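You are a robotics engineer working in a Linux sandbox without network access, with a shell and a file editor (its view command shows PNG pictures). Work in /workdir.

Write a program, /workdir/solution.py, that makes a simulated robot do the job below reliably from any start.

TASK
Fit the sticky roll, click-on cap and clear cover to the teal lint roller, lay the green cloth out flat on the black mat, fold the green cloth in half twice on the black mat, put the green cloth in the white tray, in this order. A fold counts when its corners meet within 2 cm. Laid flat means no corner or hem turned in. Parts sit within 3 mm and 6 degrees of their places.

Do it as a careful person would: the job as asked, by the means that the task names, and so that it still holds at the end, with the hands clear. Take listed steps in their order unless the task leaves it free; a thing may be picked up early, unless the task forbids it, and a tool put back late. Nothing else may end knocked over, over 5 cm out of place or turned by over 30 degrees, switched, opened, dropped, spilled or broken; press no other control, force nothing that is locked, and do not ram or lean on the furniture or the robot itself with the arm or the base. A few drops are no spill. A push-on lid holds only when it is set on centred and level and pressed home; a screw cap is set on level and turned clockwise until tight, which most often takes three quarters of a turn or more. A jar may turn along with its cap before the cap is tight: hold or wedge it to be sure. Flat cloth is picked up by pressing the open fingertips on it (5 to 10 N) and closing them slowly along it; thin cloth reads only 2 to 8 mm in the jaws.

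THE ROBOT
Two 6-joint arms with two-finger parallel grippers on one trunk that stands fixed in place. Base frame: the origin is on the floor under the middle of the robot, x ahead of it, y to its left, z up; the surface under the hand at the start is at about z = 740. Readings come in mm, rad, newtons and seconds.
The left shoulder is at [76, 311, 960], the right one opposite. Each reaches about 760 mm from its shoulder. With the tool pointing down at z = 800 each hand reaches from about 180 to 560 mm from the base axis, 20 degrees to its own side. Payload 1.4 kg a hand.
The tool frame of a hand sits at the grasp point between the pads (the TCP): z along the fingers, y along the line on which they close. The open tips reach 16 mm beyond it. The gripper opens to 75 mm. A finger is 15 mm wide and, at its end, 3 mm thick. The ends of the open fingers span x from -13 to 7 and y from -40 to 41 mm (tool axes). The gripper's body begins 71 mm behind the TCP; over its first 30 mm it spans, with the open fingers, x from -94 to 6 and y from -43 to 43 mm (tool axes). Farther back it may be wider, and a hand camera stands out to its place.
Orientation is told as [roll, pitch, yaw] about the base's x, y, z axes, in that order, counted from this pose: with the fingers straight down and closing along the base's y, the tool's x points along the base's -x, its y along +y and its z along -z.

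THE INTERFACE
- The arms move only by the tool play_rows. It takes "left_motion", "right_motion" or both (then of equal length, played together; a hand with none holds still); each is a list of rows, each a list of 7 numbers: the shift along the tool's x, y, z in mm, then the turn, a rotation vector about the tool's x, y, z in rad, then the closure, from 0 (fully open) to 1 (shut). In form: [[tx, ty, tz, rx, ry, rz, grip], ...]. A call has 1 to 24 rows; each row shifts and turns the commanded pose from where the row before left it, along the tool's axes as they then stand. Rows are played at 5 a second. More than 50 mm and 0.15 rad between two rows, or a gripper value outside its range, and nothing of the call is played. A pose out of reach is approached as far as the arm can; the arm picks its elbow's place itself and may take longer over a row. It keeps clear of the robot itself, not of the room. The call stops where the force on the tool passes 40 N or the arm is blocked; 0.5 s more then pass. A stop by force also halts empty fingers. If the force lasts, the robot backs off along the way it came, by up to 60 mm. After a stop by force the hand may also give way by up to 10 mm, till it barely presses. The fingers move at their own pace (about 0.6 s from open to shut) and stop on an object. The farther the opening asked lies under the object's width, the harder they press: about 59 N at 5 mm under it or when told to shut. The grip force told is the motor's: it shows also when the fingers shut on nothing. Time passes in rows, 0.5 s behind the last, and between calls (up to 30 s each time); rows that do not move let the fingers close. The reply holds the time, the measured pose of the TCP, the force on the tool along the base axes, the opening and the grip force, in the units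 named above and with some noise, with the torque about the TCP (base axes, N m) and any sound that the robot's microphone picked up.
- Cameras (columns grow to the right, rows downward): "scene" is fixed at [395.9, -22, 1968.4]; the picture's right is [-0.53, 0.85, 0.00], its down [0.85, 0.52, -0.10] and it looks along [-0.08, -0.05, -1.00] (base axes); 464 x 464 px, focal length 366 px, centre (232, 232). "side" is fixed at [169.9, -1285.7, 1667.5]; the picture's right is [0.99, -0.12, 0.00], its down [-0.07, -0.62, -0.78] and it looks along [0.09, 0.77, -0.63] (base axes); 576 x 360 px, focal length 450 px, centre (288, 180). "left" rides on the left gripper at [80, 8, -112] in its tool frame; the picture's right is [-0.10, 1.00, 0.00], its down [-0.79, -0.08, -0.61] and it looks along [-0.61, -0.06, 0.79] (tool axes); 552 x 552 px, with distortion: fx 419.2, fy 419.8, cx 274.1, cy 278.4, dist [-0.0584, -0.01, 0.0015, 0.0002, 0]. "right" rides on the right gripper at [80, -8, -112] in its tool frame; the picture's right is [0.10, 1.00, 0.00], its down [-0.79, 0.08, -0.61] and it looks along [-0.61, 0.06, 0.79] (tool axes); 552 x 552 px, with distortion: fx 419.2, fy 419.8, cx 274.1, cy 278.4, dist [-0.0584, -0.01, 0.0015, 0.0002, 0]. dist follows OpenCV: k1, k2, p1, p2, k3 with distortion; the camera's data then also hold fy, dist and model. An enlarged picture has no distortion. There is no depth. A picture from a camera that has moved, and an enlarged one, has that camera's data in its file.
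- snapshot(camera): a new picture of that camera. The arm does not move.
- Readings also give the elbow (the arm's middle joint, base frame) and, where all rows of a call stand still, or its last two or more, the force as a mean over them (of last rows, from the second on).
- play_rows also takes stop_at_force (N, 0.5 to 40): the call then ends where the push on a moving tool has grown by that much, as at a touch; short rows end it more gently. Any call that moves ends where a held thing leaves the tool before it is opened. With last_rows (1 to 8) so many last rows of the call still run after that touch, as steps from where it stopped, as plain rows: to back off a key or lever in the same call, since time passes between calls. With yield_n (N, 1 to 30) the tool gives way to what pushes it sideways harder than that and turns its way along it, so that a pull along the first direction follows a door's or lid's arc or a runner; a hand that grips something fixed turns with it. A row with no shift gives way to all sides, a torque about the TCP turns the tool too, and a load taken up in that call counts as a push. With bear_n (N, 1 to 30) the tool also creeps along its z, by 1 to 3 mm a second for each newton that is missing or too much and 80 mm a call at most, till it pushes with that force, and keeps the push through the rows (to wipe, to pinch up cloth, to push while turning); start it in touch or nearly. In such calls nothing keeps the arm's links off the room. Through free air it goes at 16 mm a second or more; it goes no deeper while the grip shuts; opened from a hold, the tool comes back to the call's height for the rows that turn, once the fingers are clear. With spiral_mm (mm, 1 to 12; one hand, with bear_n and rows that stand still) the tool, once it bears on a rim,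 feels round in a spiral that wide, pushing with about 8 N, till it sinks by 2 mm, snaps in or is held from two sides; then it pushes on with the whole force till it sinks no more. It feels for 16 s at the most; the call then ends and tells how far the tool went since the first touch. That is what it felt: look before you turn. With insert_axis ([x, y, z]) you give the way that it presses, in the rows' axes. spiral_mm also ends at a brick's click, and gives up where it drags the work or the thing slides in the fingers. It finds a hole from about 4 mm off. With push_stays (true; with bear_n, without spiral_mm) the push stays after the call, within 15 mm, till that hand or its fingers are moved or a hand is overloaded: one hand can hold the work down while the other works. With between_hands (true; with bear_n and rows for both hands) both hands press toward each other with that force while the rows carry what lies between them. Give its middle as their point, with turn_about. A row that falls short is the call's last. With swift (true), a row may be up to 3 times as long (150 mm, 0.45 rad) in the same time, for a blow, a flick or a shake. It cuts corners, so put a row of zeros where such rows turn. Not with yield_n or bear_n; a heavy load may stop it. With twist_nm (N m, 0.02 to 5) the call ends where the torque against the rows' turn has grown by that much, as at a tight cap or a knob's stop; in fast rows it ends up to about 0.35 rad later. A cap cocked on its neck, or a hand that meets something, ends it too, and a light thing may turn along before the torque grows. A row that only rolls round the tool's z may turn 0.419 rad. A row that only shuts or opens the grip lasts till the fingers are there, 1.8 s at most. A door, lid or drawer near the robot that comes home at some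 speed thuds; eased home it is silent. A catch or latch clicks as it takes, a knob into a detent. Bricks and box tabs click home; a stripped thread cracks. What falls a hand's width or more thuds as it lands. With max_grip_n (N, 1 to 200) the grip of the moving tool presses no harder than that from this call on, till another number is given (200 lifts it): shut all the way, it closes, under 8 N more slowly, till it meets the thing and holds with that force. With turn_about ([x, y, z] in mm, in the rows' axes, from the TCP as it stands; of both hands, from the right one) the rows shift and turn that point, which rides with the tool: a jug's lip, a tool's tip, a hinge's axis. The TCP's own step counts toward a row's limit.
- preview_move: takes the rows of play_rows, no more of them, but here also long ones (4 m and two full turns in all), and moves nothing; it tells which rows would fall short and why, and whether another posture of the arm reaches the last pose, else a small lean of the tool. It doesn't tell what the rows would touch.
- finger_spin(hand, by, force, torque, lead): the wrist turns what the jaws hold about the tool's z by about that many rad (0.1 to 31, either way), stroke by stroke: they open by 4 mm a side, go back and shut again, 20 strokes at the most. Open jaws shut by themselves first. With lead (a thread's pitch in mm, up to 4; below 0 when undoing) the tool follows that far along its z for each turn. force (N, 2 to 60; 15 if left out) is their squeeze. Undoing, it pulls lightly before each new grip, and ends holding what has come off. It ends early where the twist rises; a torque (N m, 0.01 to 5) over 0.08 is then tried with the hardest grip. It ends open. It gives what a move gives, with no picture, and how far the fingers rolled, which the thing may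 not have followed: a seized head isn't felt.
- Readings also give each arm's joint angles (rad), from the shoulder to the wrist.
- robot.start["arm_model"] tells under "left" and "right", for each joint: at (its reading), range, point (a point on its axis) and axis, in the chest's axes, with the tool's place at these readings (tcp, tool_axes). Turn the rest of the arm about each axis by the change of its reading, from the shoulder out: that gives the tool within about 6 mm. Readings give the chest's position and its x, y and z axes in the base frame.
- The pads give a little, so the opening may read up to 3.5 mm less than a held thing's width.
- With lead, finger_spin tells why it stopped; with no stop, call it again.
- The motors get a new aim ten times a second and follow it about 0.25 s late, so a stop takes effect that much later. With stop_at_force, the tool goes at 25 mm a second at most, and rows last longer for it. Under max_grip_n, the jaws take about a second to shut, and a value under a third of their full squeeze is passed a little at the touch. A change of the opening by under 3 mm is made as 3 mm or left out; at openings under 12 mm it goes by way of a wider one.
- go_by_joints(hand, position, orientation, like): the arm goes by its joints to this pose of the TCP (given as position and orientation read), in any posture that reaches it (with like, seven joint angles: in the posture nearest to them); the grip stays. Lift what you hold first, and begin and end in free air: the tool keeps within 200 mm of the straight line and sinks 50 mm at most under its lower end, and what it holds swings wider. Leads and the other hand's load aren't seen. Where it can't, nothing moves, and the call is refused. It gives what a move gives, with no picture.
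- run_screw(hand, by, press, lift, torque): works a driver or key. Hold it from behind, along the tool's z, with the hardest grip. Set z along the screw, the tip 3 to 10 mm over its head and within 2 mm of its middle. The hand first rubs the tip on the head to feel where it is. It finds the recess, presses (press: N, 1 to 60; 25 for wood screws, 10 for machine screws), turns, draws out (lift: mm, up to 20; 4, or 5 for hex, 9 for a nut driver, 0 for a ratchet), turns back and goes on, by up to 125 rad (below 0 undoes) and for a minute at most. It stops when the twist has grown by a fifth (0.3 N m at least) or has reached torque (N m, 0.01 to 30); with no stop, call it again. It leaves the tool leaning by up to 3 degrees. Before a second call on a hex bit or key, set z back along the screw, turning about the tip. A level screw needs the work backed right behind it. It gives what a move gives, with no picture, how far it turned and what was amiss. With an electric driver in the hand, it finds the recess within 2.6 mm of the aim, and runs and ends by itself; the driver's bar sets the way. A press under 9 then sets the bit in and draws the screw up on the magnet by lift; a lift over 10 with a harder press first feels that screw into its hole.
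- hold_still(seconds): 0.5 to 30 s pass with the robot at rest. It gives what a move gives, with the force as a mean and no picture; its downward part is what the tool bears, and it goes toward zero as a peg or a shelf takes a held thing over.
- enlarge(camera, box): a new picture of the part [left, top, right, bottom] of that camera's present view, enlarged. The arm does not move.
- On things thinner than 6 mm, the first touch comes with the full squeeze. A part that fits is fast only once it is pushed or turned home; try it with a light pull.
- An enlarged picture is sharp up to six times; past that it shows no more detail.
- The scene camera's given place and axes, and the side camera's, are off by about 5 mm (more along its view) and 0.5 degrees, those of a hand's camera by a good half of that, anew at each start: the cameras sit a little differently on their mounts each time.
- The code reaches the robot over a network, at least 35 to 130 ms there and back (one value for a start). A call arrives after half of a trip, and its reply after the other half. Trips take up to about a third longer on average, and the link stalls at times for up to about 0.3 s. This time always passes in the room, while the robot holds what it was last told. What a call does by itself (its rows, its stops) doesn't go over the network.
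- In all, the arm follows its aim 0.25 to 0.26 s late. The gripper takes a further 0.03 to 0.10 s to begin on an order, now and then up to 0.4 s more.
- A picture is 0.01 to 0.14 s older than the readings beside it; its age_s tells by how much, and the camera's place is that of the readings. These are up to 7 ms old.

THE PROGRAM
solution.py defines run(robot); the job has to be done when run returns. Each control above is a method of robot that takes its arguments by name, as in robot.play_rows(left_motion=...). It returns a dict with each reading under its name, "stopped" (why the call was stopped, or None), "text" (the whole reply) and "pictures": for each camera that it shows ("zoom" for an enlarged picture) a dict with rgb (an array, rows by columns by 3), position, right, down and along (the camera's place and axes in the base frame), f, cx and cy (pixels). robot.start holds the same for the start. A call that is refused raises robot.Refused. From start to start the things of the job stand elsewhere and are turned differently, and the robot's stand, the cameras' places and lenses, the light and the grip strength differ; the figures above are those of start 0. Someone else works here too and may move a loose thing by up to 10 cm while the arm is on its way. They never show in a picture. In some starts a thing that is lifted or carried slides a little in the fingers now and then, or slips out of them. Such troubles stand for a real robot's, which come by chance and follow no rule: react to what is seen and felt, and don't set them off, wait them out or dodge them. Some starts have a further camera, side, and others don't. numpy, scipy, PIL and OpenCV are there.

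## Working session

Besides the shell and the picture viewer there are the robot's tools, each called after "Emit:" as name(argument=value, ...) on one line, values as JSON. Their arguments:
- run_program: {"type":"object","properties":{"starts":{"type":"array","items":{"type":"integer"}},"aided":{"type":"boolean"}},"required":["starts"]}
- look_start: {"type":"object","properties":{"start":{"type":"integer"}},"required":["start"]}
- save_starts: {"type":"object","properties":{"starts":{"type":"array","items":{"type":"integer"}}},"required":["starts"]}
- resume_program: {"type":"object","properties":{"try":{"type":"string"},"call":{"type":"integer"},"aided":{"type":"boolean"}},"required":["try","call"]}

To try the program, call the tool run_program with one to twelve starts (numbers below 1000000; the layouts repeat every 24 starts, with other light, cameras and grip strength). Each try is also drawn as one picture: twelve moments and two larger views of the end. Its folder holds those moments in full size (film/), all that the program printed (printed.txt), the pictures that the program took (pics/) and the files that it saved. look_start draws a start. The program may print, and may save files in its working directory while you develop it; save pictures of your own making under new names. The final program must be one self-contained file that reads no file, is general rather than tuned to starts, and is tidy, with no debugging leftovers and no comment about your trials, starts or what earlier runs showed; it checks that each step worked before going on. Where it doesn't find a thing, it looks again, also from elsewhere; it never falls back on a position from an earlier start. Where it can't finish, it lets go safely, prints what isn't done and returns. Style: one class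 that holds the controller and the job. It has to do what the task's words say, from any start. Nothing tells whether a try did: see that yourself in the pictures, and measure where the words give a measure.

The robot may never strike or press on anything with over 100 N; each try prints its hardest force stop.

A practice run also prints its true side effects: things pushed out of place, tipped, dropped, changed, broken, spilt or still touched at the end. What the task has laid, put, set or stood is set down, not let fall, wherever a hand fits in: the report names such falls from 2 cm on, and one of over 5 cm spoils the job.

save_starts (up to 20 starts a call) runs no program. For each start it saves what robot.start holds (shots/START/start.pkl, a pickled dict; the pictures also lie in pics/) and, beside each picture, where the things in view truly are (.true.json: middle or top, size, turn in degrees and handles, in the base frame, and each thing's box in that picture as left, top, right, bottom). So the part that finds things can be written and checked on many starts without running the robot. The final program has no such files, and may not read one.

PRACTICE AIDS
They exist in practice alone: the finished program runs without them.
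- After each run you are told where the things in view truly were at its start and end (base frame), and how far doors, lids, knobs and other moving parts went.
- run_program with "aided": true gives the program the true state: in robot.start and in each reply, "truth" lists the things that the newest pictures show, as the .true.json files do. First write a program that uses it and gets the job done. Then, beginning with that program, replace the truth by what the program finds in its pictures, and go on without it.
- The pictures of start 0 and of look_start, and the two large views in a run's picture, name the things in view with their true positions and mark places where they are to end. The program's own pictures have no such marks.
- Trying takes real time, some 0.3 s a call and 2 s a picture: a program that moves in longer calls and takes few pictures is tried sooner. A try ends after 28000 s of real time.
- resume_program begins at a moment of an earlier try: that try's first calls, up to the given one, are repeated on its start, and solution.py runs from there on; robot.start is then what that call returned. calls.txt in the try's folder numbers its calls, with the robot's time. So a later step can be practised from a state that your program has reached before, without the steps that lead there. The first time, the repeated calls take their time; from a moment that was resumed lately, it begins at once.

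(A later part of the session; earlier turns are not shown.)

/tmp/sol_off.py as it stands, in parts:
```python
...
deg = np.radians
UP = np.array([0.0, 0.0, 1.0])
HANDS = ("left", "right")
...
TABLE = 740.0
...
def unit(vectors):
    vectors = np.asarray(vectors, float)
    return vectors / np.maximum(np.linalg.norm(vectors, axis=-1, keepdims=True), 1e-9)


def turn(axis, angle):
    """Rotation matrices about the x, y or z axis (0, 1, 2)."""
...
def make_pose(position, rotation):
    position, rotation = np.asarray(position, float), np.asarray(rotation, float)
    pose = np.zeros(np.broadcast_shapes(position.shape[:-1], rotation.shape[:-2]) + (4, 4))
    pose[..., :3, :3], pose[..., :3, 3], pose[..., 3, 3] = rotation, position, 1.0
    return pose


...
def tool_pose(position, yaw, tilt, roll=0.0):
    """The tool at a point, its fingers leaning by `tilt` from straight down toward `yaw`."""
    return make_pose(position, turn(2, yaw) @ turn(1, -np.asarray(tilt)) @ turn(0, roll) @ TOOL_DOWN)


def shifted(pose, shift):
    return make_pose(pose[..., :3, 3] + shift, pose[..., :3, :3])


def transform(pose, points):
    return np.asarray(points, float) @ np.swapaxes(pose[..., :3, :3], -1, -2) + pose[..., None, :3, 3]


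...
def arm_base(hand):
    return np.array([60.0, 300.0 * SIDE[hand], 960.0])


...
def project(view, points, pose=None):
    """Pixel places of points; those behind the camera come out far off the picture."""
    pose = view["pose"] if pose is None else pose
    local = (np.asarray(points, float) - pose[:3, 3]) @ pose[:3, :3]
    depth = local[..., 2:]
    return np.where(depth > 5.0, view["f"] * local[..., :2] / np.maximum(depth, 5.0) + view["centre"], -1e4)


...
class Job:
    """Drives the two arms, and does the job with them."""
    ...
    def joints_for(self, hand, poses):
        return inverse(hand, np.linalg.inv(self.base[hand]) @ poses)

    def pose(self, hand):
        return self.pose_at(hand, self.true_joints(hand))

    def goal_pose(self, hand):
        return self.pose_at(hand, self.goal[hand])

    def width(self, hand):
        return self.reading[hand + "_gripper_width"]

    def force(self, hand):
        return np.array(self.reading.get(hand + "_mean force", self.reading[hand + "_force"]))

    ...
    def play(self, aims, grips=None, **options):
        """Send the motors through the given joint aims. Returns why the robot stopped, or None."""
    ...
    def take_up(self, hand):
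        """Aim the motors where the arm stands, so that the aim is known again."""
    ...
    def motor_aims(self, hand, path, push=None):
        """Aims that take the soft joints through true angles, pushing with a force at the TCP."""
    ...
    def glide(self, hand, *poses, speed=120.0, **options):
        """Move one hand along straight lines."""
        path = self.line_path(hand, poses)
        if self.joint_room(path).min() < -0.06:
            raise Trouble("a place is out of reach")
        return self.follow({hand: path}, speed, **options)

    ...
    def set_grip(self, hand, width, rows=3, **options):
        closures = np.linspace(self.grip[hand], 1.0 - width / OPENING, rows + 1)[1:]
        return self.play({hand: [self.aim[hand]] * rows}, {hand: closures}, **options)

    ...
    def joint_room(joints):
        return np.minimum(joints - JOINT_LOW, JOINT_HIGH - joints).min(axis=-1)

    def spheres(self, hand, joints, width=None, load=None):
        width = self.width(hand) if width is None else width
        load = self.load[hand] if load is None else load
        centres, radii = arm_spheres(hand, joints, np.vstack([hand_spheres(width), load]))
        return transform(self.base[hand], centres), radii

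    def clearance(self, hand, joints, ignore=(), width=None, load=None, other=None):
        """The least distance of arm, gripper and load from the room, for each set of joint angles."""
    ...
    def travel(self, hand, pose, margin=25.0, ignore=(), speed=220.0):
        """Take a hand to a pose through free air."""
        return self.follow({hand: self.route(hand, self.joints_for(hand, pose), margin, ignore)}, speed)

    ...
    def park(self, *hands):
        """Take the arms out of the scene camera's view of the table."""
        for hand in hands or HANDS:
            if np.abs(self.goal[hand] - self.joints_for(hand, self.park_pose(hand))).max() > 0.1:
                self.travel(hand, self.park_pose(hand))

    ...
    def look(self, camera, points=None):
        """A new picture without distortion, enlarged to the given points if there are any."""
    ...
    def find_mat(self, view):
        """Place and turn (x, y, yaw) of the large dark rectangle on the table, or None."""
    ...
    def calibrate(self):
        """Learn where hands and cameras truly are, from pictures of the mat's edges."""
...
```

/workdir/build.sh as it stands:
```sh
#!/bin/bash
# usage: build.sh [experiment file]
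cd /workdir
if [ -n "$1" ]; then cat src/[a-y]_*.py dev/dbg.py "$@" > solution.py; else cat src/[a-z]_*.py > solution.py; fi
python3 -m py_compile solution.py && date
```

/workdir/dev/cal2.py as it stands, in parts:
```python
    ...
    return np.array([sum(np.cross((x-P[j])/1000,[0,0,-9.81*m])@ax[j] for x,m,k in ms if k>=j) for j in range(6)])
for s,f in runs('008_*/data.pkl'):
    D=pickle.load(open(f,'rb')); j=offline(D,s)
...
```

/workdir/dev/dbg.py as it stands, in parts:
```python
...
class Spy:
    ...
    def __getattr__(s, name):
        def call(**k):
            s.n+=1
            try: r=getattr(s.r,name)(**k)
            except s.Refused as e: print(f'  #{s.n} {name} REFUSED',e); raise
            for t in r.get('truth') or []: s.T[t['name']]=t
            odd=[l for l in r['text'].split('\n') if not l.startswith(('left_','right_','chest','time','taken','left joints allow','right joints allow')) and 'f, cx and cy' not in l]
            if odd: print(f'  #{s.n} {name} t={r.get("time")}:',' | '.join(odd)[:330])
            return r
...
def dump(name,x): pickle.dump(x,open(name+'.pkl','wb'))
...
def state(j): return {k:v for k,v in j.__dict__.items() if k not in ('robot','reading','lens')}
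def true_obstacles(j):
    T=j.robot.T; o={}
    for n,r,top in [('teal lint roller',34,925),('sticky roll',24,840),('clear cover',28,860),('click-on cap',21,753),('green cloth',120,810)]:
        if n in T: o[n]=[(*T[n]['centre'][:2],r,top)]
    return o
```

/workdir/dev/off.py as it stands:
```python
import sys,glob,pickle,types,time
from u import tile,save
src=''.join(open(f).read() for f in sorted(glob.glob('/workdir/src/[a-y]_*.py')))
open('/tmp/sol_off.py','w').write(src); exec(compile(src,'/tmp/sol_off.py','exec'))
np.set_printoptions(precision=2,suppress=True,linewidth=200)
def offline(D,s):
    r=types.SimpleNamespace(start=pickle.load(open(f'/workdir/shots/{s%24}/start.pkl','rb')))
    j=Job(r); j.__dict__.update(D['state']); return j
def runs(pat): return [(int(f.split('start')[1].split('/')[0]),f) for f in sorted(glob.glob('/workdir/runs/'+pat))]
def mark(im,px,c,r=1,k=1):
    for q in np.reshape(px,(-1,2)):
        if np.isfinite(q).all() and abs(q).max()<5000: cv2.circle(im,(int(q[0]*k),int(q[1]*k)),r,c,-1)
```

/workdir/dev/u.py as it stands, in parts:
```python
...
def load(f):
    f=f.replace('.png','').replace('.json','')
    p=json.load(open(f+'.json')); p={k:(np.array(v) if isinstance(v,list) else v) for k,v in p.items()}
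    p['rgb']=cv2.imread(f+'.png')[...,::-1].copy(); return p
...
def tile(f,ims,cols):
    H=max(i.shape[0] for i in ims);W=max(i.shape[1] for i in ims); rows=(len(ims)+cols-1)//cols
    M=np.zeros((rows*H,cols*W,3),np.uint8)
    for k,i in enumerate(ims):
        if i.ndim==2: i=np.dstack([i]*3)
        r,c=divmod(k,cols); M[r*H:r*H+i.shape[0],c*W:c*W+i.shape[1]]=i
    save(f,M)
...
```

View /workdir/dev/t.png

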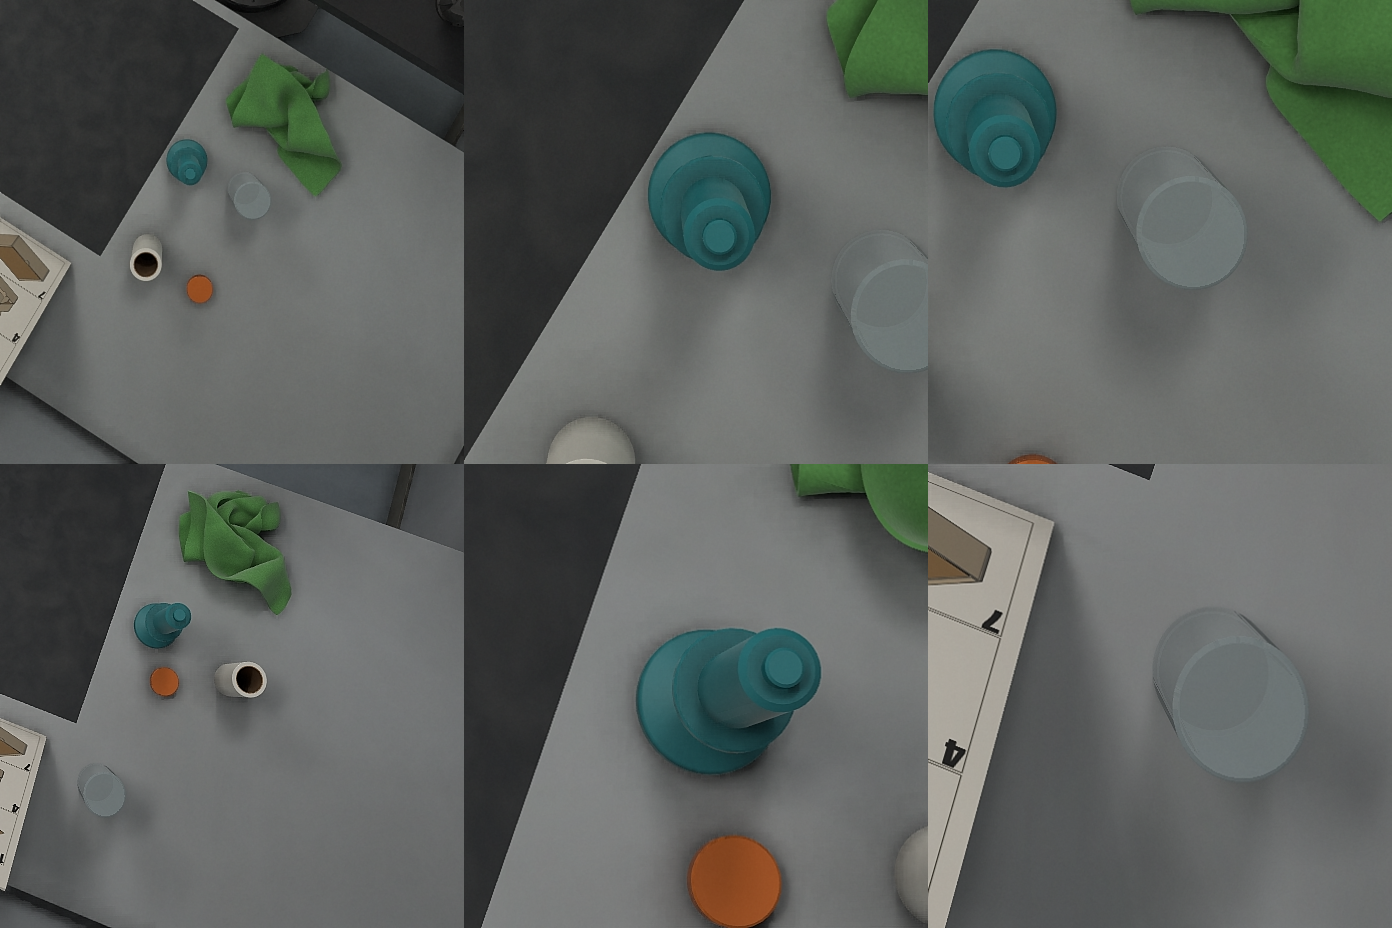

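```bash
cd /workdir && cat > dev/exp_asm1.py <<'EOF'
NAMES={'roller':'teal lint roller','roll':'sticky roll','cap':'click-on cap','cover':'clear cover'}
DIM={'roll':(24,100,70,812),'cap':(21,13,7,910),'cover':(27.5,120,85,808)}
def mine(j,p):
    m=np.array(j.robot.T['black mat']['top']); return turn(2,j.mat[2])@(np.array(p)-m)+[j.mat[0],j.mat[1],740]
def options(j,hand,xy,poses_of,ignore,width):
    b=np.array(xy)-arm_base(hand)[:2]; a=np.arctan2(b[1],b[0]); out={}
    for t in range(0,80,5):
        best=None
        for dy in range(-60,61,15):
            P=poses_of(a+deg(dy),deg(t)); q=j.joints_for(hand,P); room=j.joint_room(q).min()
            if room<0.03: continue
            cl=j.clearance(hand,q,ignore+('table',),width=width).min()
            c,r=j.spheres(hand,q,width); low=(c[...,2]-r).min()-TABLE
            if cl<6 or low<-1: continue
            sc=min(cl,25)/25+min(room,.25)/.25-abs(dy)/120
            if best is None or sc>best[0]: best=(sc,a+deg(dy))
        if best: out[t]=best
    return out
def grip_pose(p,yaw,tilt,depth=0.):
    P=tool_pose(p,yaw,tilt); return shifted(P,-P[:3,:3]@[-2,0,depth])
def back(P,d): return shifted(P,-P[:3,2]*d)
def run(robot):
    j=Job(Spy(robot)); D={}; h='left'
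    j.obstacles={'all':[(550,0,900,935)]}
    for hh in HANDS: j.take_up(hh)
    j.park()
    v=j.look('scene'); j.mat=j.find_mat(v); j.obstacles=true_obstacles(j)
    j.calibrate(); print('calibrated at call',j.robot.n); D['state']=dict(state(j)); D['v']=[]
    def shot(tag,cam,pts=None): v=j.look(cam,pts); v['tag']=tag; v['width']=j.width('left'); v['truth']=dict(j.robot.T); D['v'].append(v); dump('data',D)
    T=j.robot.T; R=mine(j,T['teal lint roller']['centre'])
    # side camera: the right hand
    b=R[:2]-arm_base('right')[:2]; a=np.arctan2(b[1],b[0])
    C=[]
    for d in (200,260,320,380):
        for t in (45,55,35):
            P=tool_pose([0,0,0],a,deg(t)); cam=P@j.given_mount['right']; s=unit(cam[:3,2]-0.25*cam[:3,1]); C.append(shifted(P,[R[0],R[1],880]-s*d-cam[:3,3]))
    q=j.joints_for('right',np.array(C)); ok=np.where((j.joint_room(q)>0.05)&(j.clearance('right',q)>25))[0]
    j.travel('right',C[ok[0]]); box=[[R[0]+dx,R[1]+dx,z] for dx in (-40,40) for z in (735,960)]; top=[[R[0]+dx,R[1]+dx,z] for dx in (-30,30) for z in (890,960)]
    shot('side','right',box); shot('side top','right',top)
    for n in ('roll','cap','cover'):
        r,H,g,seat=DIM[n]; shot('scene','scene'); c=mine(j,T[NAMES[n]]['centre']); R=mine(j,T['teal lint roller']['centre']); w=min(75,2*r+22); depth=8. if n=='cap' else 0.
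        A=options(j,h,c[:2],lambda y,t:np.array([back(grip_pose([c[0],c[1],740+g+(2 if n=='cap' else 0)],y,t,depth),d) for d in (0,30,60,90)]),(NAMES[n],),w)
        B=options(j,h,R[:2],lambda y,t:np.array([grip_pose([R[0],R[1],z+g],y,t,depth) for z in (945,900,seat)]+[back(grip_pose([R[0],R[1],seat+g],y,t,depth),60)]),(NAMES[n],'teal lint roller'),w)
        t=max((t for t in A if t in B),key=lambda t:A[t][0]+B[t][0]-abs(t-25)/60); print(n,'tilt',t,np.degrees([A[t][1],B[t][1]]))
        G=grip_pose([c[0],c[1],740+g+(2 if n=='cap' else 0)],A[t][1],deg(t),depth)
        j.set_grip(h,w); j.travel(h,back(G,90),margin=15); shot(n+' pre',h); j.glide(h,G,speed=60); print(' at grasp',j.pose(h)[:3,3]-G[:3,3]); shot(n+' at',h)
        inhand=np.linalg.inv(j.pose(h))@make_pose([c[0],c[1],740],np.eye(3)); inhand[1,3]-=transform(inhand,[[0,0,g]])[0,1]
        j.set_grip(h,0,rows=1,max_grip_n=25); j.set_grip(h,0,rows=3); print(' width',j.width(h),j.reading['left_grip_force']); shot(n+' gripped',h)
        del j.obstacles[NAMES[n]]
        j.glide(h,shifted(j.goal_pose(h),[0,0,50]),speed=60); j.load[h]=np.array([[*transform(inhand,[[0,0,z]])[0],r+3] for z in np.linspace(min(15,H/2),H-min(15,H/2),5)])
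        def over(z):
            P=grip_pose([R[0],R[1],z+g],B[t][1],deg(t),depth); return shifted(P,[R[0],R[1],z]-(P@inhand)[:3,3])
        j.travel(h,over(945),margin=12); j.load[h]=np.zeros((0,4)); shot(n+' over',h); shot(n+' over side','right',top)
        def say(tag): print('  ',tag,(j.pose(h)@inhand)[:3,3]-[R[0],R[1],0],j.force(h),j.width(h),j.reading['stopped'])
        for z in [930,922,914,906]+([880,850,820,seat] if n!='cap' else []):
            j.glide(h,over(z),speed=40); say(z)
            if z==922: shot(n+' in',h); shot(n+' in side','right',top)
        shot(n+' down side','right',box)
        for F in (5,10,15,20,25,30) if n!='roll' else (5,10):
            j.play({h:j.motor_aims(h,np.array([j.goal[h]]*2),push=[0,0,-F])}); say(f'F{F}')
        shot(n+' pushed side','right',box)
        j.play({h:j.motor_aims(h,np.array([j.goal[h]]*4),push=np.outer([.7,.4,.1,0],[0,0,-F]))}); say('off')
        j.set_grip(h,w,max_grip_n=200); j.glide(h,back(j.goal_pose(h),60),speed=60); shot(n+' done',h); shot(n+' done side','right',box); shot(n+' done top','right',top)
        print(n,j.robot.T[NAMES[n]],j.robot.T['teal lint roller'])
    j.park()
EOF
./build.sh dev/exp_asm1.py
```

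```text
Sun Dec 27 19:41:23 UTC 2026
```

Emit:
run_program(starts=[0,1], aided=true)

```text
start 0: the program crashed; ended at 103 s after 61 calls; force stops 0; side effects: none; picture: runs/010_start0/film.png
truly, at the start (base frame, mm): teal lint roller middle [488.0, 79.0, 832.0], turned -100.0 degrees; sticky roll middle [644.0, 99.0, 790.0], turned -118.0 degrees; clear cover middle [478.0, 184.0, 800.0], turned -87.0 degrees; click-on cap middle [652.0, 204.0, 746.0], turned 73.0 degrees; green cloth middle [329.0, 167.0, 762.0], its own corners [[237.0, 199.0, 747.0], [329.0, 122.0, 741.0], [275.0, 91.0, 776.0], [427.0, 289.0, 746.0]], 23% lying open; black mat top [475.0, -205.0, 740.0], turned -90.0 degrees; cloth tray top [385.0, -585.0, 744.0], turned -90.0 degrees
truly, at the end (base frame, mm): teal lint roller middle [488.0, 79.0, 832.0], turned -100.0 degrees; sticky roll middle [644.0, 99.0, 790.0], turned -118.0 degrees; clear cover middle [478.0, 184.0, 800.0], turned -87.0 degrees; click-on cap middle [652.0, 204.0, 746.0], turned 73.0 degrees; green cloth middle [329.0, 167.0, 762.0], its own corners [[237.0, 199.0, 747.0], [329.0, 122.0, 741.0], [275.0, 91.0, 776.0], [427.0, 289.0, 746.0]], 23% lying open; black mat top [475.0, -205.0, 740.0], turned -90.0 degrees; cloth tray top [385.0, -585.0, 744.0], turned -90.0 degrees
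calibrated at call 57
Traceback (most recent call last):
  File "solution.py", line 790, in run
    t=max((t for t in A if t in B),key=lambda t:A[t][0]+B[t][0]-abs(t-25)/60); print(n,'tilt',t,np.degrees([A[t][1],B[t][1]]))
ValueError: max() iterable argument is empty

start 1: the program crashed; ended at 115 s after 62 calls; force stops 0; side effects: none; picture: runs/010_start1/film.png
truly, at the start (base frame, mm): teal lint roller middle [517.0, 256.0, 832.0], turned -90.0 degrees; sticky roll middle [554.0, 386.0, 790.0], turned -176.0 degrees; clear cover middle [763.0, 245.0, 800.0], turned -118.0 degrees; click-on cap middle [592.0, 293.0, 746.0], turned 97.0 degrees; green cloth middle [345.0, 325.0, 762.0], its own corners [[265.0, 375.0, 749.0], [332.0, 283.0, 741.0], [306.0, 234.0, 775.0], [436.0, 426.0, 742.0]], 23% lying open; black mat top [475.0, -55.0, 740.0], turned -90.0 degrees; cloth tray top [385.0, -435.0, 744.0], turned -90.0 degrees
truly, at the end (base frame, mm): teal lint roller middle [517.0, 256.0, 832.0], turned -90.0 degrees; sticky roll middle [554.0, 386.0, 790.0], turned -176.0 degrees; clear cover middle [763.0, 245.0, 800.0], turned -118.0 degrees; click-on cap middle [592.0, 293.0, 746.0], turned 97.0 degrees; green cloth middle [345.0, 325.0, 762.0], its own corners [[265.0, 375.0, 749.0], [332.0, 283.0, 741.0], [306.0, 234.0, 775.0], [436.0, 426.0, 742.0]], 23% lying open; black mat top [475.0, -55.0, 740.0], turned -90.0 degrees; cloth tray top [385.0, -435.0, 744.0], turned -90.0 degrees; mailer leaflet middle [824.0, -55.0, 873.0], turned -90.0 degrees
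calibrated at call 57
Traceback (most recent call last):
  File "solution.py", line 790, in run
    t=max((t for t in A if t in B),key=lambda t:A[t][0]+B[t][0]-abs(t-25)/60); print(n,'tilt',t,np.degrees([A[t][1],B[t][1]]))
ValueError: max() iterable argument is empty
```

```bash
cd /workdir && cat > dev/x.py <<'EOF'
from off import *
ims=[]
for s,f in runs('010_*/data.pkl'):
    D=pickle.load(open(f,'rb'))
    for v in D['v']: ims.append(v['rgb']); print(v['tag'],v['pose'][:3,3])
tile('dev/t.png',[cv2.resize(i,(400,400),interpolation=cv2.INTER_AREA) for i in ims],3)
EOF
python3 dev/x.py
```

```text
side [340.48 -60.29 922.07]
side top [339.89 -60.6  921.41]
scene [ 393.01  -22.36 1969.59]
side [399.7   96.46 917.71]
side top [399.7   96.45 917.61]
scene [ 671.92   99.58 1882.97]
```

View /workdir/dev/t.png

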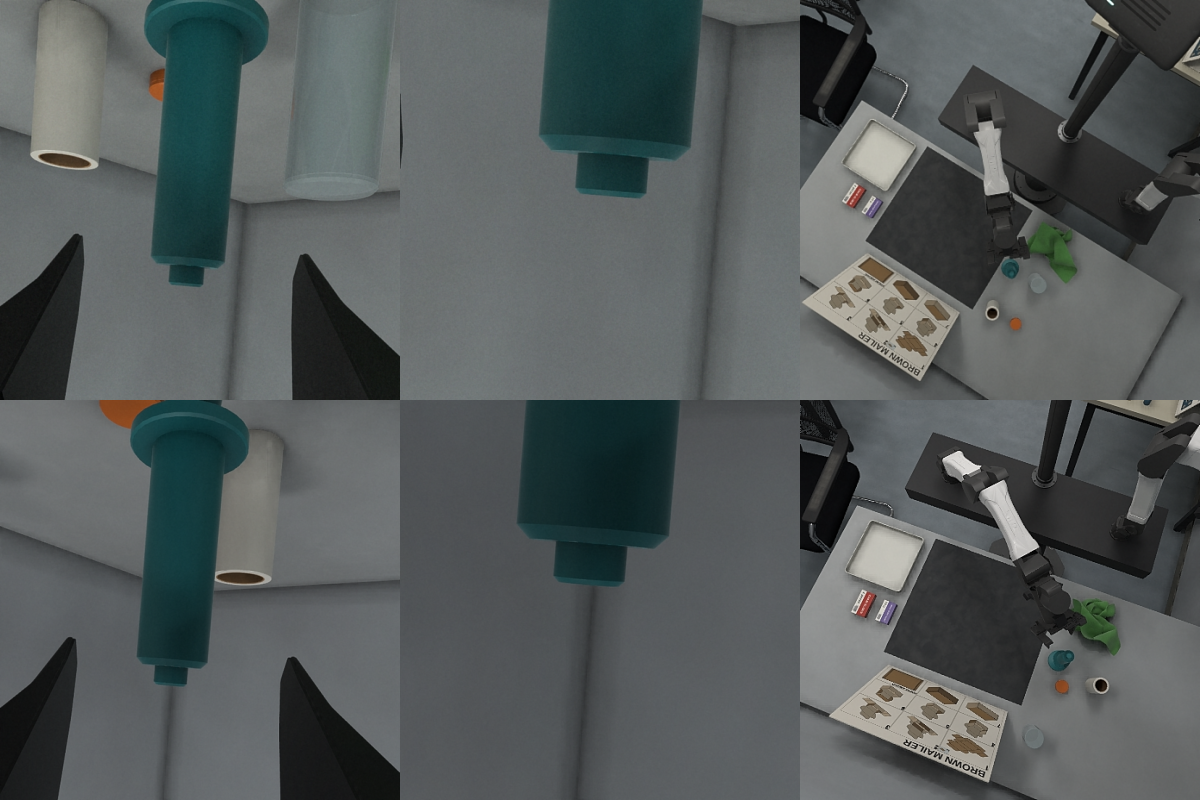

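```bash
cd /workdir && cat > dev/x.py <<'EOF'
from off import *
ims=[]
def rect(v,c,z0,z1,w,k):
    d=unit(np.r_[c[:2]-v['pose'][:2,3],0]); e=np.cross(d,UP)
    Z,U=np.meshgrid(np.arange(z1,z0,-1/k),np.arange(-w,w,1/k),indexing='ij'); P=np.r_[c[:2],0]+U[...,None]*e+Z[...,None]*UP
    px=(project(v,P)-.5).astype(np.float32); im=cv2.remap(np.clip(v['rgb']*1.8,0,255).astype(np.uint8),px[...,0],px[...,1],cv2.INTER_CUBIC)
    for z in range(z0,z1,5 if k>6 else 10): cv2.line(im,(0,int((z1-z)*k)),(15,int((z1-z)*k)),(255,255,0),1); cv2.putText(im,str(z-740),(16,int((z1-z)*k)+4),0,.4,(255,255,0))
    for u in range(-w,w,5): cv2.line(im,(int((u+w)*k),0),(int((u+w)*k),8+8*(u%10==0)),(255,255,0),1)
    return im
for s,f in runs('010_*/data.pkl'):
    D=pickle.load(open(f,'rb')); j=offline(D,s); T=D['v'][0]['truth']; m=np.array(T['black mat']['top']); c=turn(2,j.mat[2])@(np.array(T['teal lint roller']['centre'])-m)+[j.mat[0],j.mat[1],740]
    if s==0: ims+=[rect(D['v'][0],c,790,930,40,6),rect(D['v'][1],c,890,930,25,12)]
for s,f in runs('008_*/data.pkl'):
    D=pickle.load(open(f,'rb')); j=offline(D,s); T=D['truth']; m=np.array(T['black mat']['top']); c=turn(2,j.mat[2])@(np.array(T['teal lint roller']['centre'])-m)+[j.mat[0],j.mat[1],740]
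    if s==0: ims+=[rect(D['close']['clear cover'],c,700,840,45,6)]
tile('dev/t.png',ims,3)
EOF
python3 dev/x.py
```

```text
(no output)
```

View /workdir/dev/t.png

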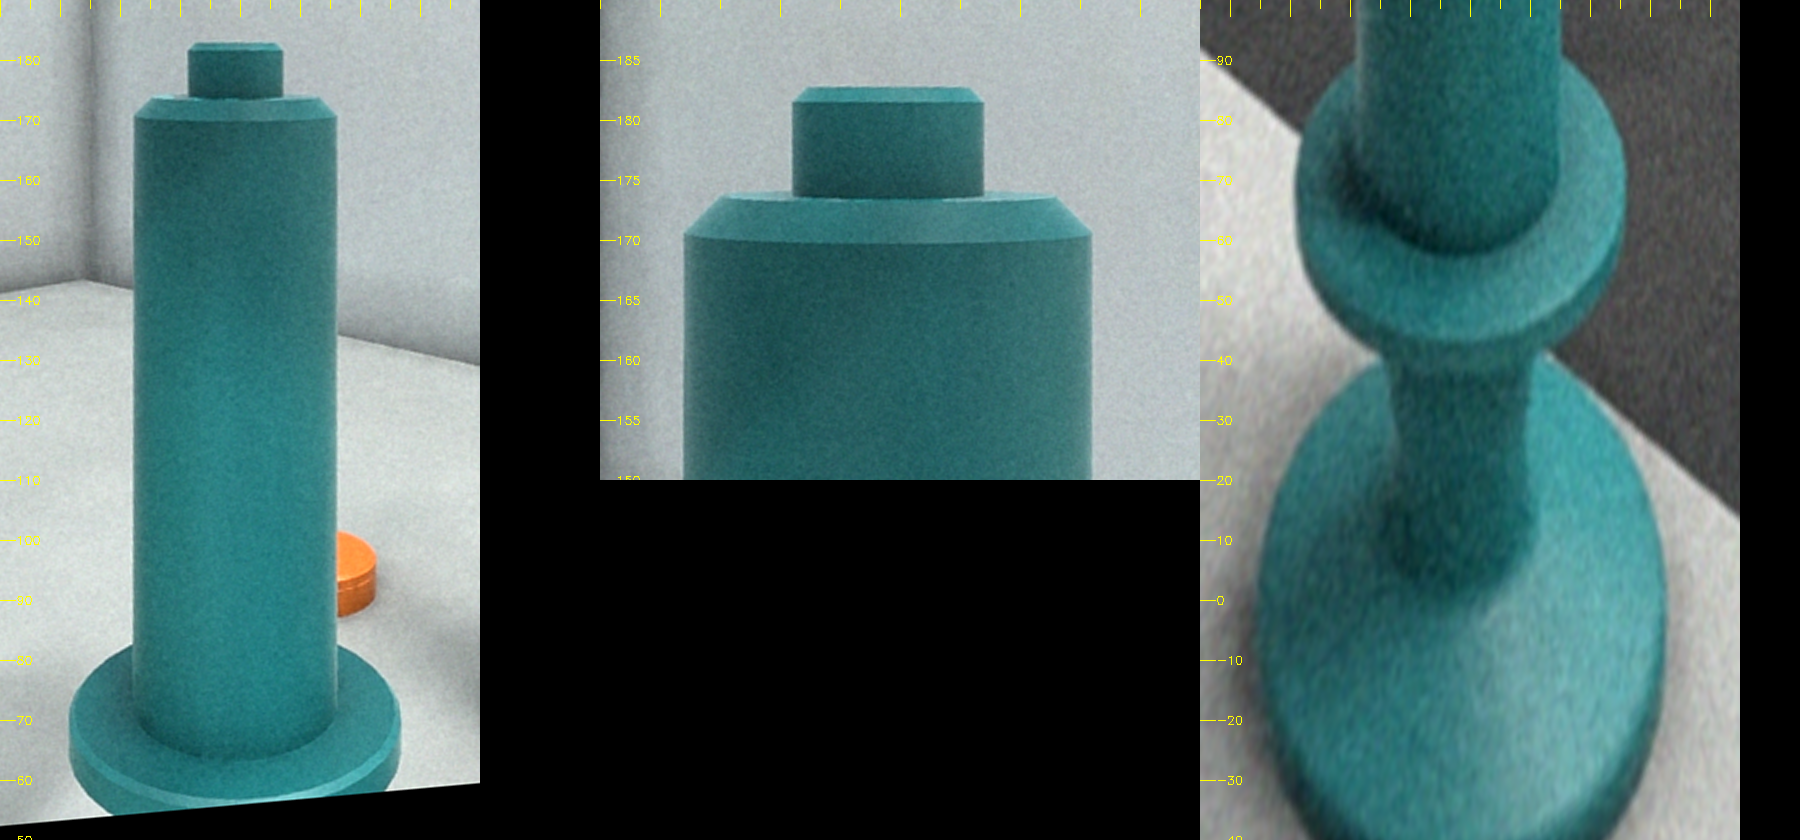

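```bash
cd /workdir && cat >> dev/dbg.py <<'EOF'
def checkpoint(j,tag,**extra):
    lens={k:dict(v,rgb=v['rgb'].shape) for k,v in j.lens.items()}
    dump('ck_'+tag,dict(state=state(j),lens=lens,n=j.robot.n,T=j.robot.T,extra=extra,reading={k:v for k,v in j.reading.items() if k!='pictures'})); print('checkpoint',tag,'at call',j.robot.n)
def restore(robot):
    import base64,zlib
    C=pickle.loads(zlib.decompress(base64.b64decode(RESUME))); j=Job.__new__(Job); j.__dict__.update(C['state']); j.robot=Spy(robot); j.robot.n=C['n']; j.robot.T={**C['T'],**j.robot.T}; j.reading=C['reading']
    j.lens={k:dict(v,rgb=np.zeros(v['rgb'],np.uint8)) for k,v in C['lens'].items()}; j.extra=C['extra']; return j
def begin(robot):
    if RESUME: return restore(robot)
    j=Job(Spy(robot)); j.obstacles={'all':[(550,0,900,935)]}
    for hh in HANDS: j.take_up(hh)
    j.park(); v=j.look('scene'); j.mat=j.find_mat(v); j.obstacles=true_obstacles(j)
    j.calibrate(); checkpoint(j,'cal'); return j
def mine(j,p):
    m=np.array(j.robot.T['black mat']['top']); return (np.array(p)-m)@turn(2,j.mat[2]).T+[j.mat[0],j.mat[1],740]
EOF
cat > build.sh <<'EOF'
#!/bin/bash
# usage: build.sh [experiment file [checkpoint]]
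cd /workdir
if [ -n "$1" ]; then cat src/[a-y]_*.py dev/dbg.py "$1" > solution.py
 if [ -n "$2" ]; then python3 -c "
import sys,base64,zlib,pickle
b=open('$2','rb').read(); print('RESUME=',base64.b64encode(zlib.compress(b))); print('resume at call',pickle.loads(b)['n'],file=sys.stderr)" >> solution.py; else echo "RESUME=None" >> solution.py; fi
else cat src/[a-z]_*.py > solution.py; fi
python3 -m py_compile solution.py && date
EOF
python3 - <<'EOF'
s=open('dev/exp_asm1.py').read()
i=s.index("    j=Job(Spy"); k=s.index("    def shot")
s=s[:i]+"    j=begin(robot); h='left'; D=dict(state=state(j),v=[])\n"+s[k:]
i=s.index("def mine"); k=s.index("def options"); s=s[:i]+s[k:]
s=s.replace("(200,260,320,380)","(340,380,420)")
open('dev/exp_asm1.py','w').write(s)
EOF
./build.sh dev/exp_asm1.py
```

```text
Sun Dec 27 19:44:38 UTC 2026
```

Emit:
run_program(starts=[0,1], aided=true)

```text
start 0: the program ran to its end; ended at 237 s after 168 calls; force stops 0; side effects: none; picture: runs/011_start0/film.png
truly, at the start (base frame, mm): teal lint roller middle [488.0, 79.0, 832.0], turned -100.0 degrees; sticky roll middle [644.0, 99.0, 790.0], turned -118.0 degrees; clear cover middle [478.0, 184.0, 800.0], turned -87.0 degrees; click-on cap middle [652.0, 204.0, 746.0], turned 73.0 degrees; green cloth middle [329.0, 167.0, 762.0], its own corners [[237.0, 199.0, 747.0], [329.0, 122.0, 741.0], [275.0, 91.0, 776.0], [427.0, 289.0, 746.0]], 23% lying open; black mat top [475.0, -205.0, 740.0], turned -90.0 degrees; cloth tray top [385.0, -585.0, 744.0], turned -90.0 degrees
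truly, at the end (base frame, mm): teal lint roller middle [399.0, 124.0, 768.0], turned -119.0 degrees; sticky roll middle [428.0, 109.0, 766.0], turned -120.0 degrees; clear cover middle [537.0, 57.0, 767.0], turned -114.0 degrees; click-on cap middle [478.0, 83.0, 763.0], turned 61.0 degrees; green cloth middle [283.0, 194.0, 761.0], its own corners [[223.0, 220.0, 740.0], [280.0, 149.0, 742.0], [204.0, 144.0, 766.0], [426.0, 259.0, 758.0]], 24% lying open; black mat top [475.0, -205.0, 740.0], turned -90.0 degrees; cloth tray top [385.0, -585.0, 744.0], turned -90.0 degrees; white tray middle [385.0, -585.0, 752.0], turned -90.0 degrees
r: 1
  #130 play_rows t=185.2: stops so far: 1
  #132 play_rows t=188.0: stops so far: 1
 at grasp [-3.1  0.9 -2.5]
  #134 play_rows t=190.3: stops so far: 1
  #135 play_rows t=191.6: stops so far: 1
 width 52.4 20.7
  #137 play_rows t=193.8: stops so far: 1
  #138 play_rows t=197.4: stops so far: 1
  #141 play_rows t=199.2: stops so far: 1
   930 [ -1.8  -0.3 928.9] [ 2.8 -1.2  1.5] 52.4 None
  #142 play_rows t=200.6: stops so far: 1
   922 [  0.5  -1.5 921.1] [ 2.3 -1.   0.4] 52.4 None
  #145 play_rows t=202.4: stops so far: 1
   914 [  0.4  -2.3 915.2] [ 1.7 -1.   1.5] 52.4 None
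  #146 play_rows t=203.8: stops so far: 1
   906 [  1.1  -1.6 915.2] [ 1.2 -1.   4.8] 52.4 None
  #147 play_rows t=205.7: stops so far: 1
   880 [ 18.1  -7.9 915.2] [-0.4  0.7  8.7] 52.4 None
  #148 play_rows t=207.5: stops so far: 1
   850 [ 51.9 -25.  914.7] [ 0.1  0.  11.1] 52.4 None
  #149 play_rows t=209.3: stops so far: 1
   820 [ 69.1 -38.9 901.4] [ 0.5  0.3 12.8] 54.7 None
  #150 play_rows t=210.7: stops so far: 1
   808 [ 76.2 -43.8 900.5] [ 0.9 -0.5 12.8] 54.7 None
  #152 play_rows t=212.4: stops so far: 2 | stopped in row 2 (left hand): the arm was blocked; the commanded pose is now the measured one
  #153 go_by_joints t=213.3: stops so far: 2
   F5 [ 89.2 -44.  908. ] [-2.4  0.3 -1.2] 54.7 None
  #154 play_rows t=214.5: stops so far: 2
   F10 [ 88.5 -46.6 903.5] [ 0.2 -0.1  8. ] 54.7 None
  #155 play_rows t=215.5: stops so far: 2
   F15 [ 91.7 -48.2 898.9] [-0.4  1.1 12.2] 54.7 None
  #156 play_rows t=217.0: stops so far: 3 | stopped in row 2 (left hand): the arm was blocked; the commanded pose is now the measured one
  #157 go_by_joints t=217.8: stops so far: 3
   F20 [103.7 -51.4 905.1] [ 0.3  0.1 -1. ] 54.7 None
  #158 play_rows t=219.6: stops so far: 3
   F25 [-24.5  15.7 729.9] [-0.5 -1.1 -0.8] 54.3 None
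  #159 play_rows t=220.6: stops so far: 3
   F30 [-47.1  28.7 715.3] [ 0.1 -0.8  1.9] 54.3 None
  #161 play_rows t=222.8: heard: thud | stops so far: 3
   off [ 95.1 -47.9 886.7] [-0.6  0.6 -2.3] 54.3 None
  #162 play_rows t=224.4: stops so far: 3
  #163 play_rows t=226.6: stops so far: 3
cover {'name': 'clear cover', 'centre': [537.0, 57.0, 767.0], 'size': [55.0, 55.0, 120.0], 'yaw': -114.0, 'tilt': 90, 'foot_top_z': [735.0, 800.0]} {'name': 'teal lint roller', 'centre': [399.0, 124.0, 768.0], 'size': [68.0, 68.0, 184.0], 'yaw': -119.0, 'tilt': 93, 'foot_top_z': [717.0, 819.0]}
  #167 play_rows t=231.8: stops so far: 3
  #168 play_rows t=236.5: stops so far: 3

start 1: the program crashed; ended at 153 s after 95 calls; force stops 0; side effects: none; picture: runs/011_start1/film.png
truly, at the start (base frame, mm): teal lint roller middle [517.0, 256.0, 832.0], turned -90.0 degrees; sticky roll middle [554.0, 386.0, 790.0], turned -176.0 degrees; clear cover middle [763.0, 245.0, 800.0], turned -118.0 degrees; click-on cap middle [592.0, 293.0, 746.0], turned 97.0 degrees; green cloth middle [345.0, 325.0, 762.0], its own corners [[265.0, 375.0, 749.0], [332.0, 283.0, 741.0], [306.0, 234.0, 775.0], [436.0, 426.0, 742.0]], 23% lying open; black mat top [475.0, -55.0, 740.0], turned -90.0 degrees; cloth tray top [385.0, -435.0, 744.0], turned -90.0 degrees
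truly, at the end (base frame, mm): teal lint roller middle [516.0, 254.0, 832.0], turned -90.0 degrees; sticky roll middle [516.0, 253.0, 864.0], turned 168.0 degrees; clear cover middle [763.0, 245.0, 800.0], turned -118.0 degrees; click-on cap middle [592.0, 293.0, 746.0], turned 97.0 degrees; green cloth middle [345.0, 325.0, 762.0], its own corners [[265.0, 375.0, 749.0], [332.0, 283.0, 741.0], [306.0, 234.0, 775.0], [436.0, 426.0, 742.0]], 23% lying open; black mat top [475.0, -55.0, 740.0], turned -90.0 degrees; cloth tray top [385.0, -435.0, 744.0], turned -90.0 degrees
checkpoint cal at call 57
roll tilt 25 [ 9.8 -5.6]
 at grasp [-1.5 -0.5  0.3]
 width 44.8 21.9
   930 [ -2.1  -2.7 927. ] [ 2.2 -0.5  0.4] 44.8 None
   922 [ -2.7  -2.6 919.7] [ 2.5 -0.3  0.6] 44.8 None
   914 [ -1.1  -2.3 914. ] [3.  0.2 0.4] 44.8 None
   906 [  1.2  -2.9 910.6] [1.1 0.2 2.2] 44.8 None
   880 [ 13.6  -5.2 903.6] [-0.6 -0.3  2.8] 45.9 None
   850 [ -0.7  -1.8 849. ] [0.  0.4 0.7] 46.8 None
   820 [ -0.2  -1.9 819.4] [0.1 0.9 0.1] 46.8 None
   812 [  0.1  -2.2 813.6] [0.4 0.1 3.1] 46.8 None
   F5 [ -0.1  -1.5 812.3] [ 0.3 -0.8  8.3] 46.8 None
   F10 [ -0.7  -2.3 811.2] [-1.6 -0.3 14.5] 46.8 None
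   off [  0.2  -1.9 813.1] [-2.4 -0.5  4. ] 46.8 None
roll {'name': 'sticky roll', 'centre': [516.0, 253.0, 864.0], 'size': [48.0, 48.0, 100.0], 'yaw': 168.0, 'tilt': 0, 'foot_top_z': [814.0, 914.0]} {'name': 'teal lint roller', 'centre': [516.0, 254.0, 832.0], 'size': [68.0, 68.0, 184.0], 'yaw': -90.0, 'tilt': 0, 'foot_top_z': [740.0, 923.0]}
Traceback (most recent call last):
  File "solution.py", line 798, in run
    t=max((t for t in A if t in B),key=lambda t:A[t][0]+B[t][0]-abs(t-25)/60); print(n,'tilt',t,np.degrees([A[t][1],B[t][1]]))
ValueError: max() iterable argument is empty
```

```bash
cd /workdir && sed -i "s/'taken',/'taken','stops so far',/" dev/dbg.py && head -48 runs/011_start0/printed.txt | grep -v "^  #.*: stops so far: .$"; cat > dev/sv.py <<'EOF'
from off import *
# usage: sv.py run cols size tag-substrings...
D=pickle.load(open(f'runs/{sys.argv[1]}/data.pkl','rb')); k=int(sys.argv[3]); ims=[]
for v in D['v']:
    if len(sys.argv)>4 and not any(re==v['tag'] or (re.endswith('*') and v['tag'].startswith(re[:-1])) for re in sys.argv[4:]): continue
    im=v['rgb'] if v['camera']=='scene' else v['rgb'][::-1,::-1]
    im=cv2.resize(np.clip(im*1.3,0,255).astype(np.uint8),(k,k),interpolation=cv2.INTER_AREA); cv2.putText(im,v['tag'],(4,14),0,.45,(255,255,0)); ims.append(im)
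tile('dev/t.png',ims,int(sys.argv[2]))
EOF
python3 dev/sv.py 011_start0 7 260 'roll*' 'cap*'
```

```text
checkpoint cal at call 57
roll tilt 45 [-64.2 -27.6]
 at grasp [-0.2  0.   0.2]
 width 44.5 21.2
   930 [ -2.6  -0.3 927.5] [ 1.  -0.9  0. ] 44.5 None
   922 [ -2.9  -1.5 921.3] [ 1.  -0.1  0.5] 44.5 None
   914 [ -0.9  -2.3 909.8] [-0.6  1.3 -0.4] 44.5 None
   906 [ -0.4  -1.6 904.6] [0.2 0.2 0.8] 44.5 None
   880 [ -0.3  -2.5 878. ] [ 0.2 -0.3 -0.2] 44.5 None
   850 [ -0.7  -1.3 848.3] [0.  0.2 1.7] 44.5 None
   820 [ -2.1  -1.1 817.7] [0.6 0.5 0.5] 46.7 None
   812 [ -0.7  -1.9 813.3] [-0.4 -0.6  3. ] 46.7 None
   F5 [ -1.7  -4.  812.3] [-1.5  0.3  8. ] 46.7 None
   F10 [ -1.7  -2.5 810.7] [-2.9  1.7 11.2] 46.7 None
   off [  2.   -1.3 813.8] [-1.1 -0.5  2.9] 46.7 None
roll {'name': 'sticky roll', 'centre': [486.0, 77.0, 864.0], 'size': [48.0, 48.0, 100.0], 'yaw': -82.0, 'tilt': 0, 'foot_top_z': [814.0, 914.0]} {'name': 'teal lint roller', 'centre': [486.0, 78.0, 832.0], 'size': [68.0, 68.0, 184.0], 'yaw': -104.0, 'tilt': 0, 'foot_top_z': [740.0, 923.0]}
cap tilt 30 [-24.4 -27.8]
 at grasp [ 1.  -0.2  1. ]
 width 41.0 21.3
   930 [ -1.8  -3.3 928.7] [0.5 0.2 2.2] 41.0 None
   922 [ -1.2  -3.3 922.5] [-0.5  0.7  1.5] 41.0 None
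   914 [ -0.4  -3.3 915.7] [-0.8  1.3  4.1] 41.0 None
   906 [  4.7  -5.9 916.3] [-0.1  0.   5.5] 41.0 None
   F5 [  6.5  -3.8 914.7] [ 0.2  0.9 10.2] 41.0 None
  #115 play_rows t=167.9: heard: snap
   F10 [  4.   -5.5 912.4] [-0.7  1.6 14.4] 41.0 None
   F15 [  5.2  -3.9 911.2] [-2.6  2.3 19. ] 41.0 None
   F20 [  3.5  -3.6 907. ] [-2.9  1.9 22.9] 41.0 None
   F25 [  2.5  -4.  901.4] [-4.4  1.9 25.9] 41.0 None
  #119 play_rows t=172.4: stops so far: 1 | stopped in row 2 (left hand): the arm was blocked (hand on something outside); the commanded pose is now the measured one
   F30 [ 14.5  -7.9 916.6] [ 1.  -0.3  1.5] 41.0 None
   off [ 15.9  -7.3 916.5] [ 1.8 -0.1  1.6] 41.0 None
cap {'name': 'click-on cap', 'centre': [487.0, 76.0, 921.0], 'size': [42.0, 42.0, 13.0], 'yaw': 72.0, 'tilt': 0, 'foot_top_z': [915.0, 928.0]} {'name': 'teal lint roller', 'centre': [487.0, 76.0, 832.0], 'size': [68.0, 68.0, 184.0], 'yaw': -102.0, 'tilt': 0, 'foot_top_z': [740.0, 923.0]}
cover tilt 30 [ -0.7 -27.9]
 at grasp [-3.1  0.9 -2.5]
 width 52.4 20.7
```

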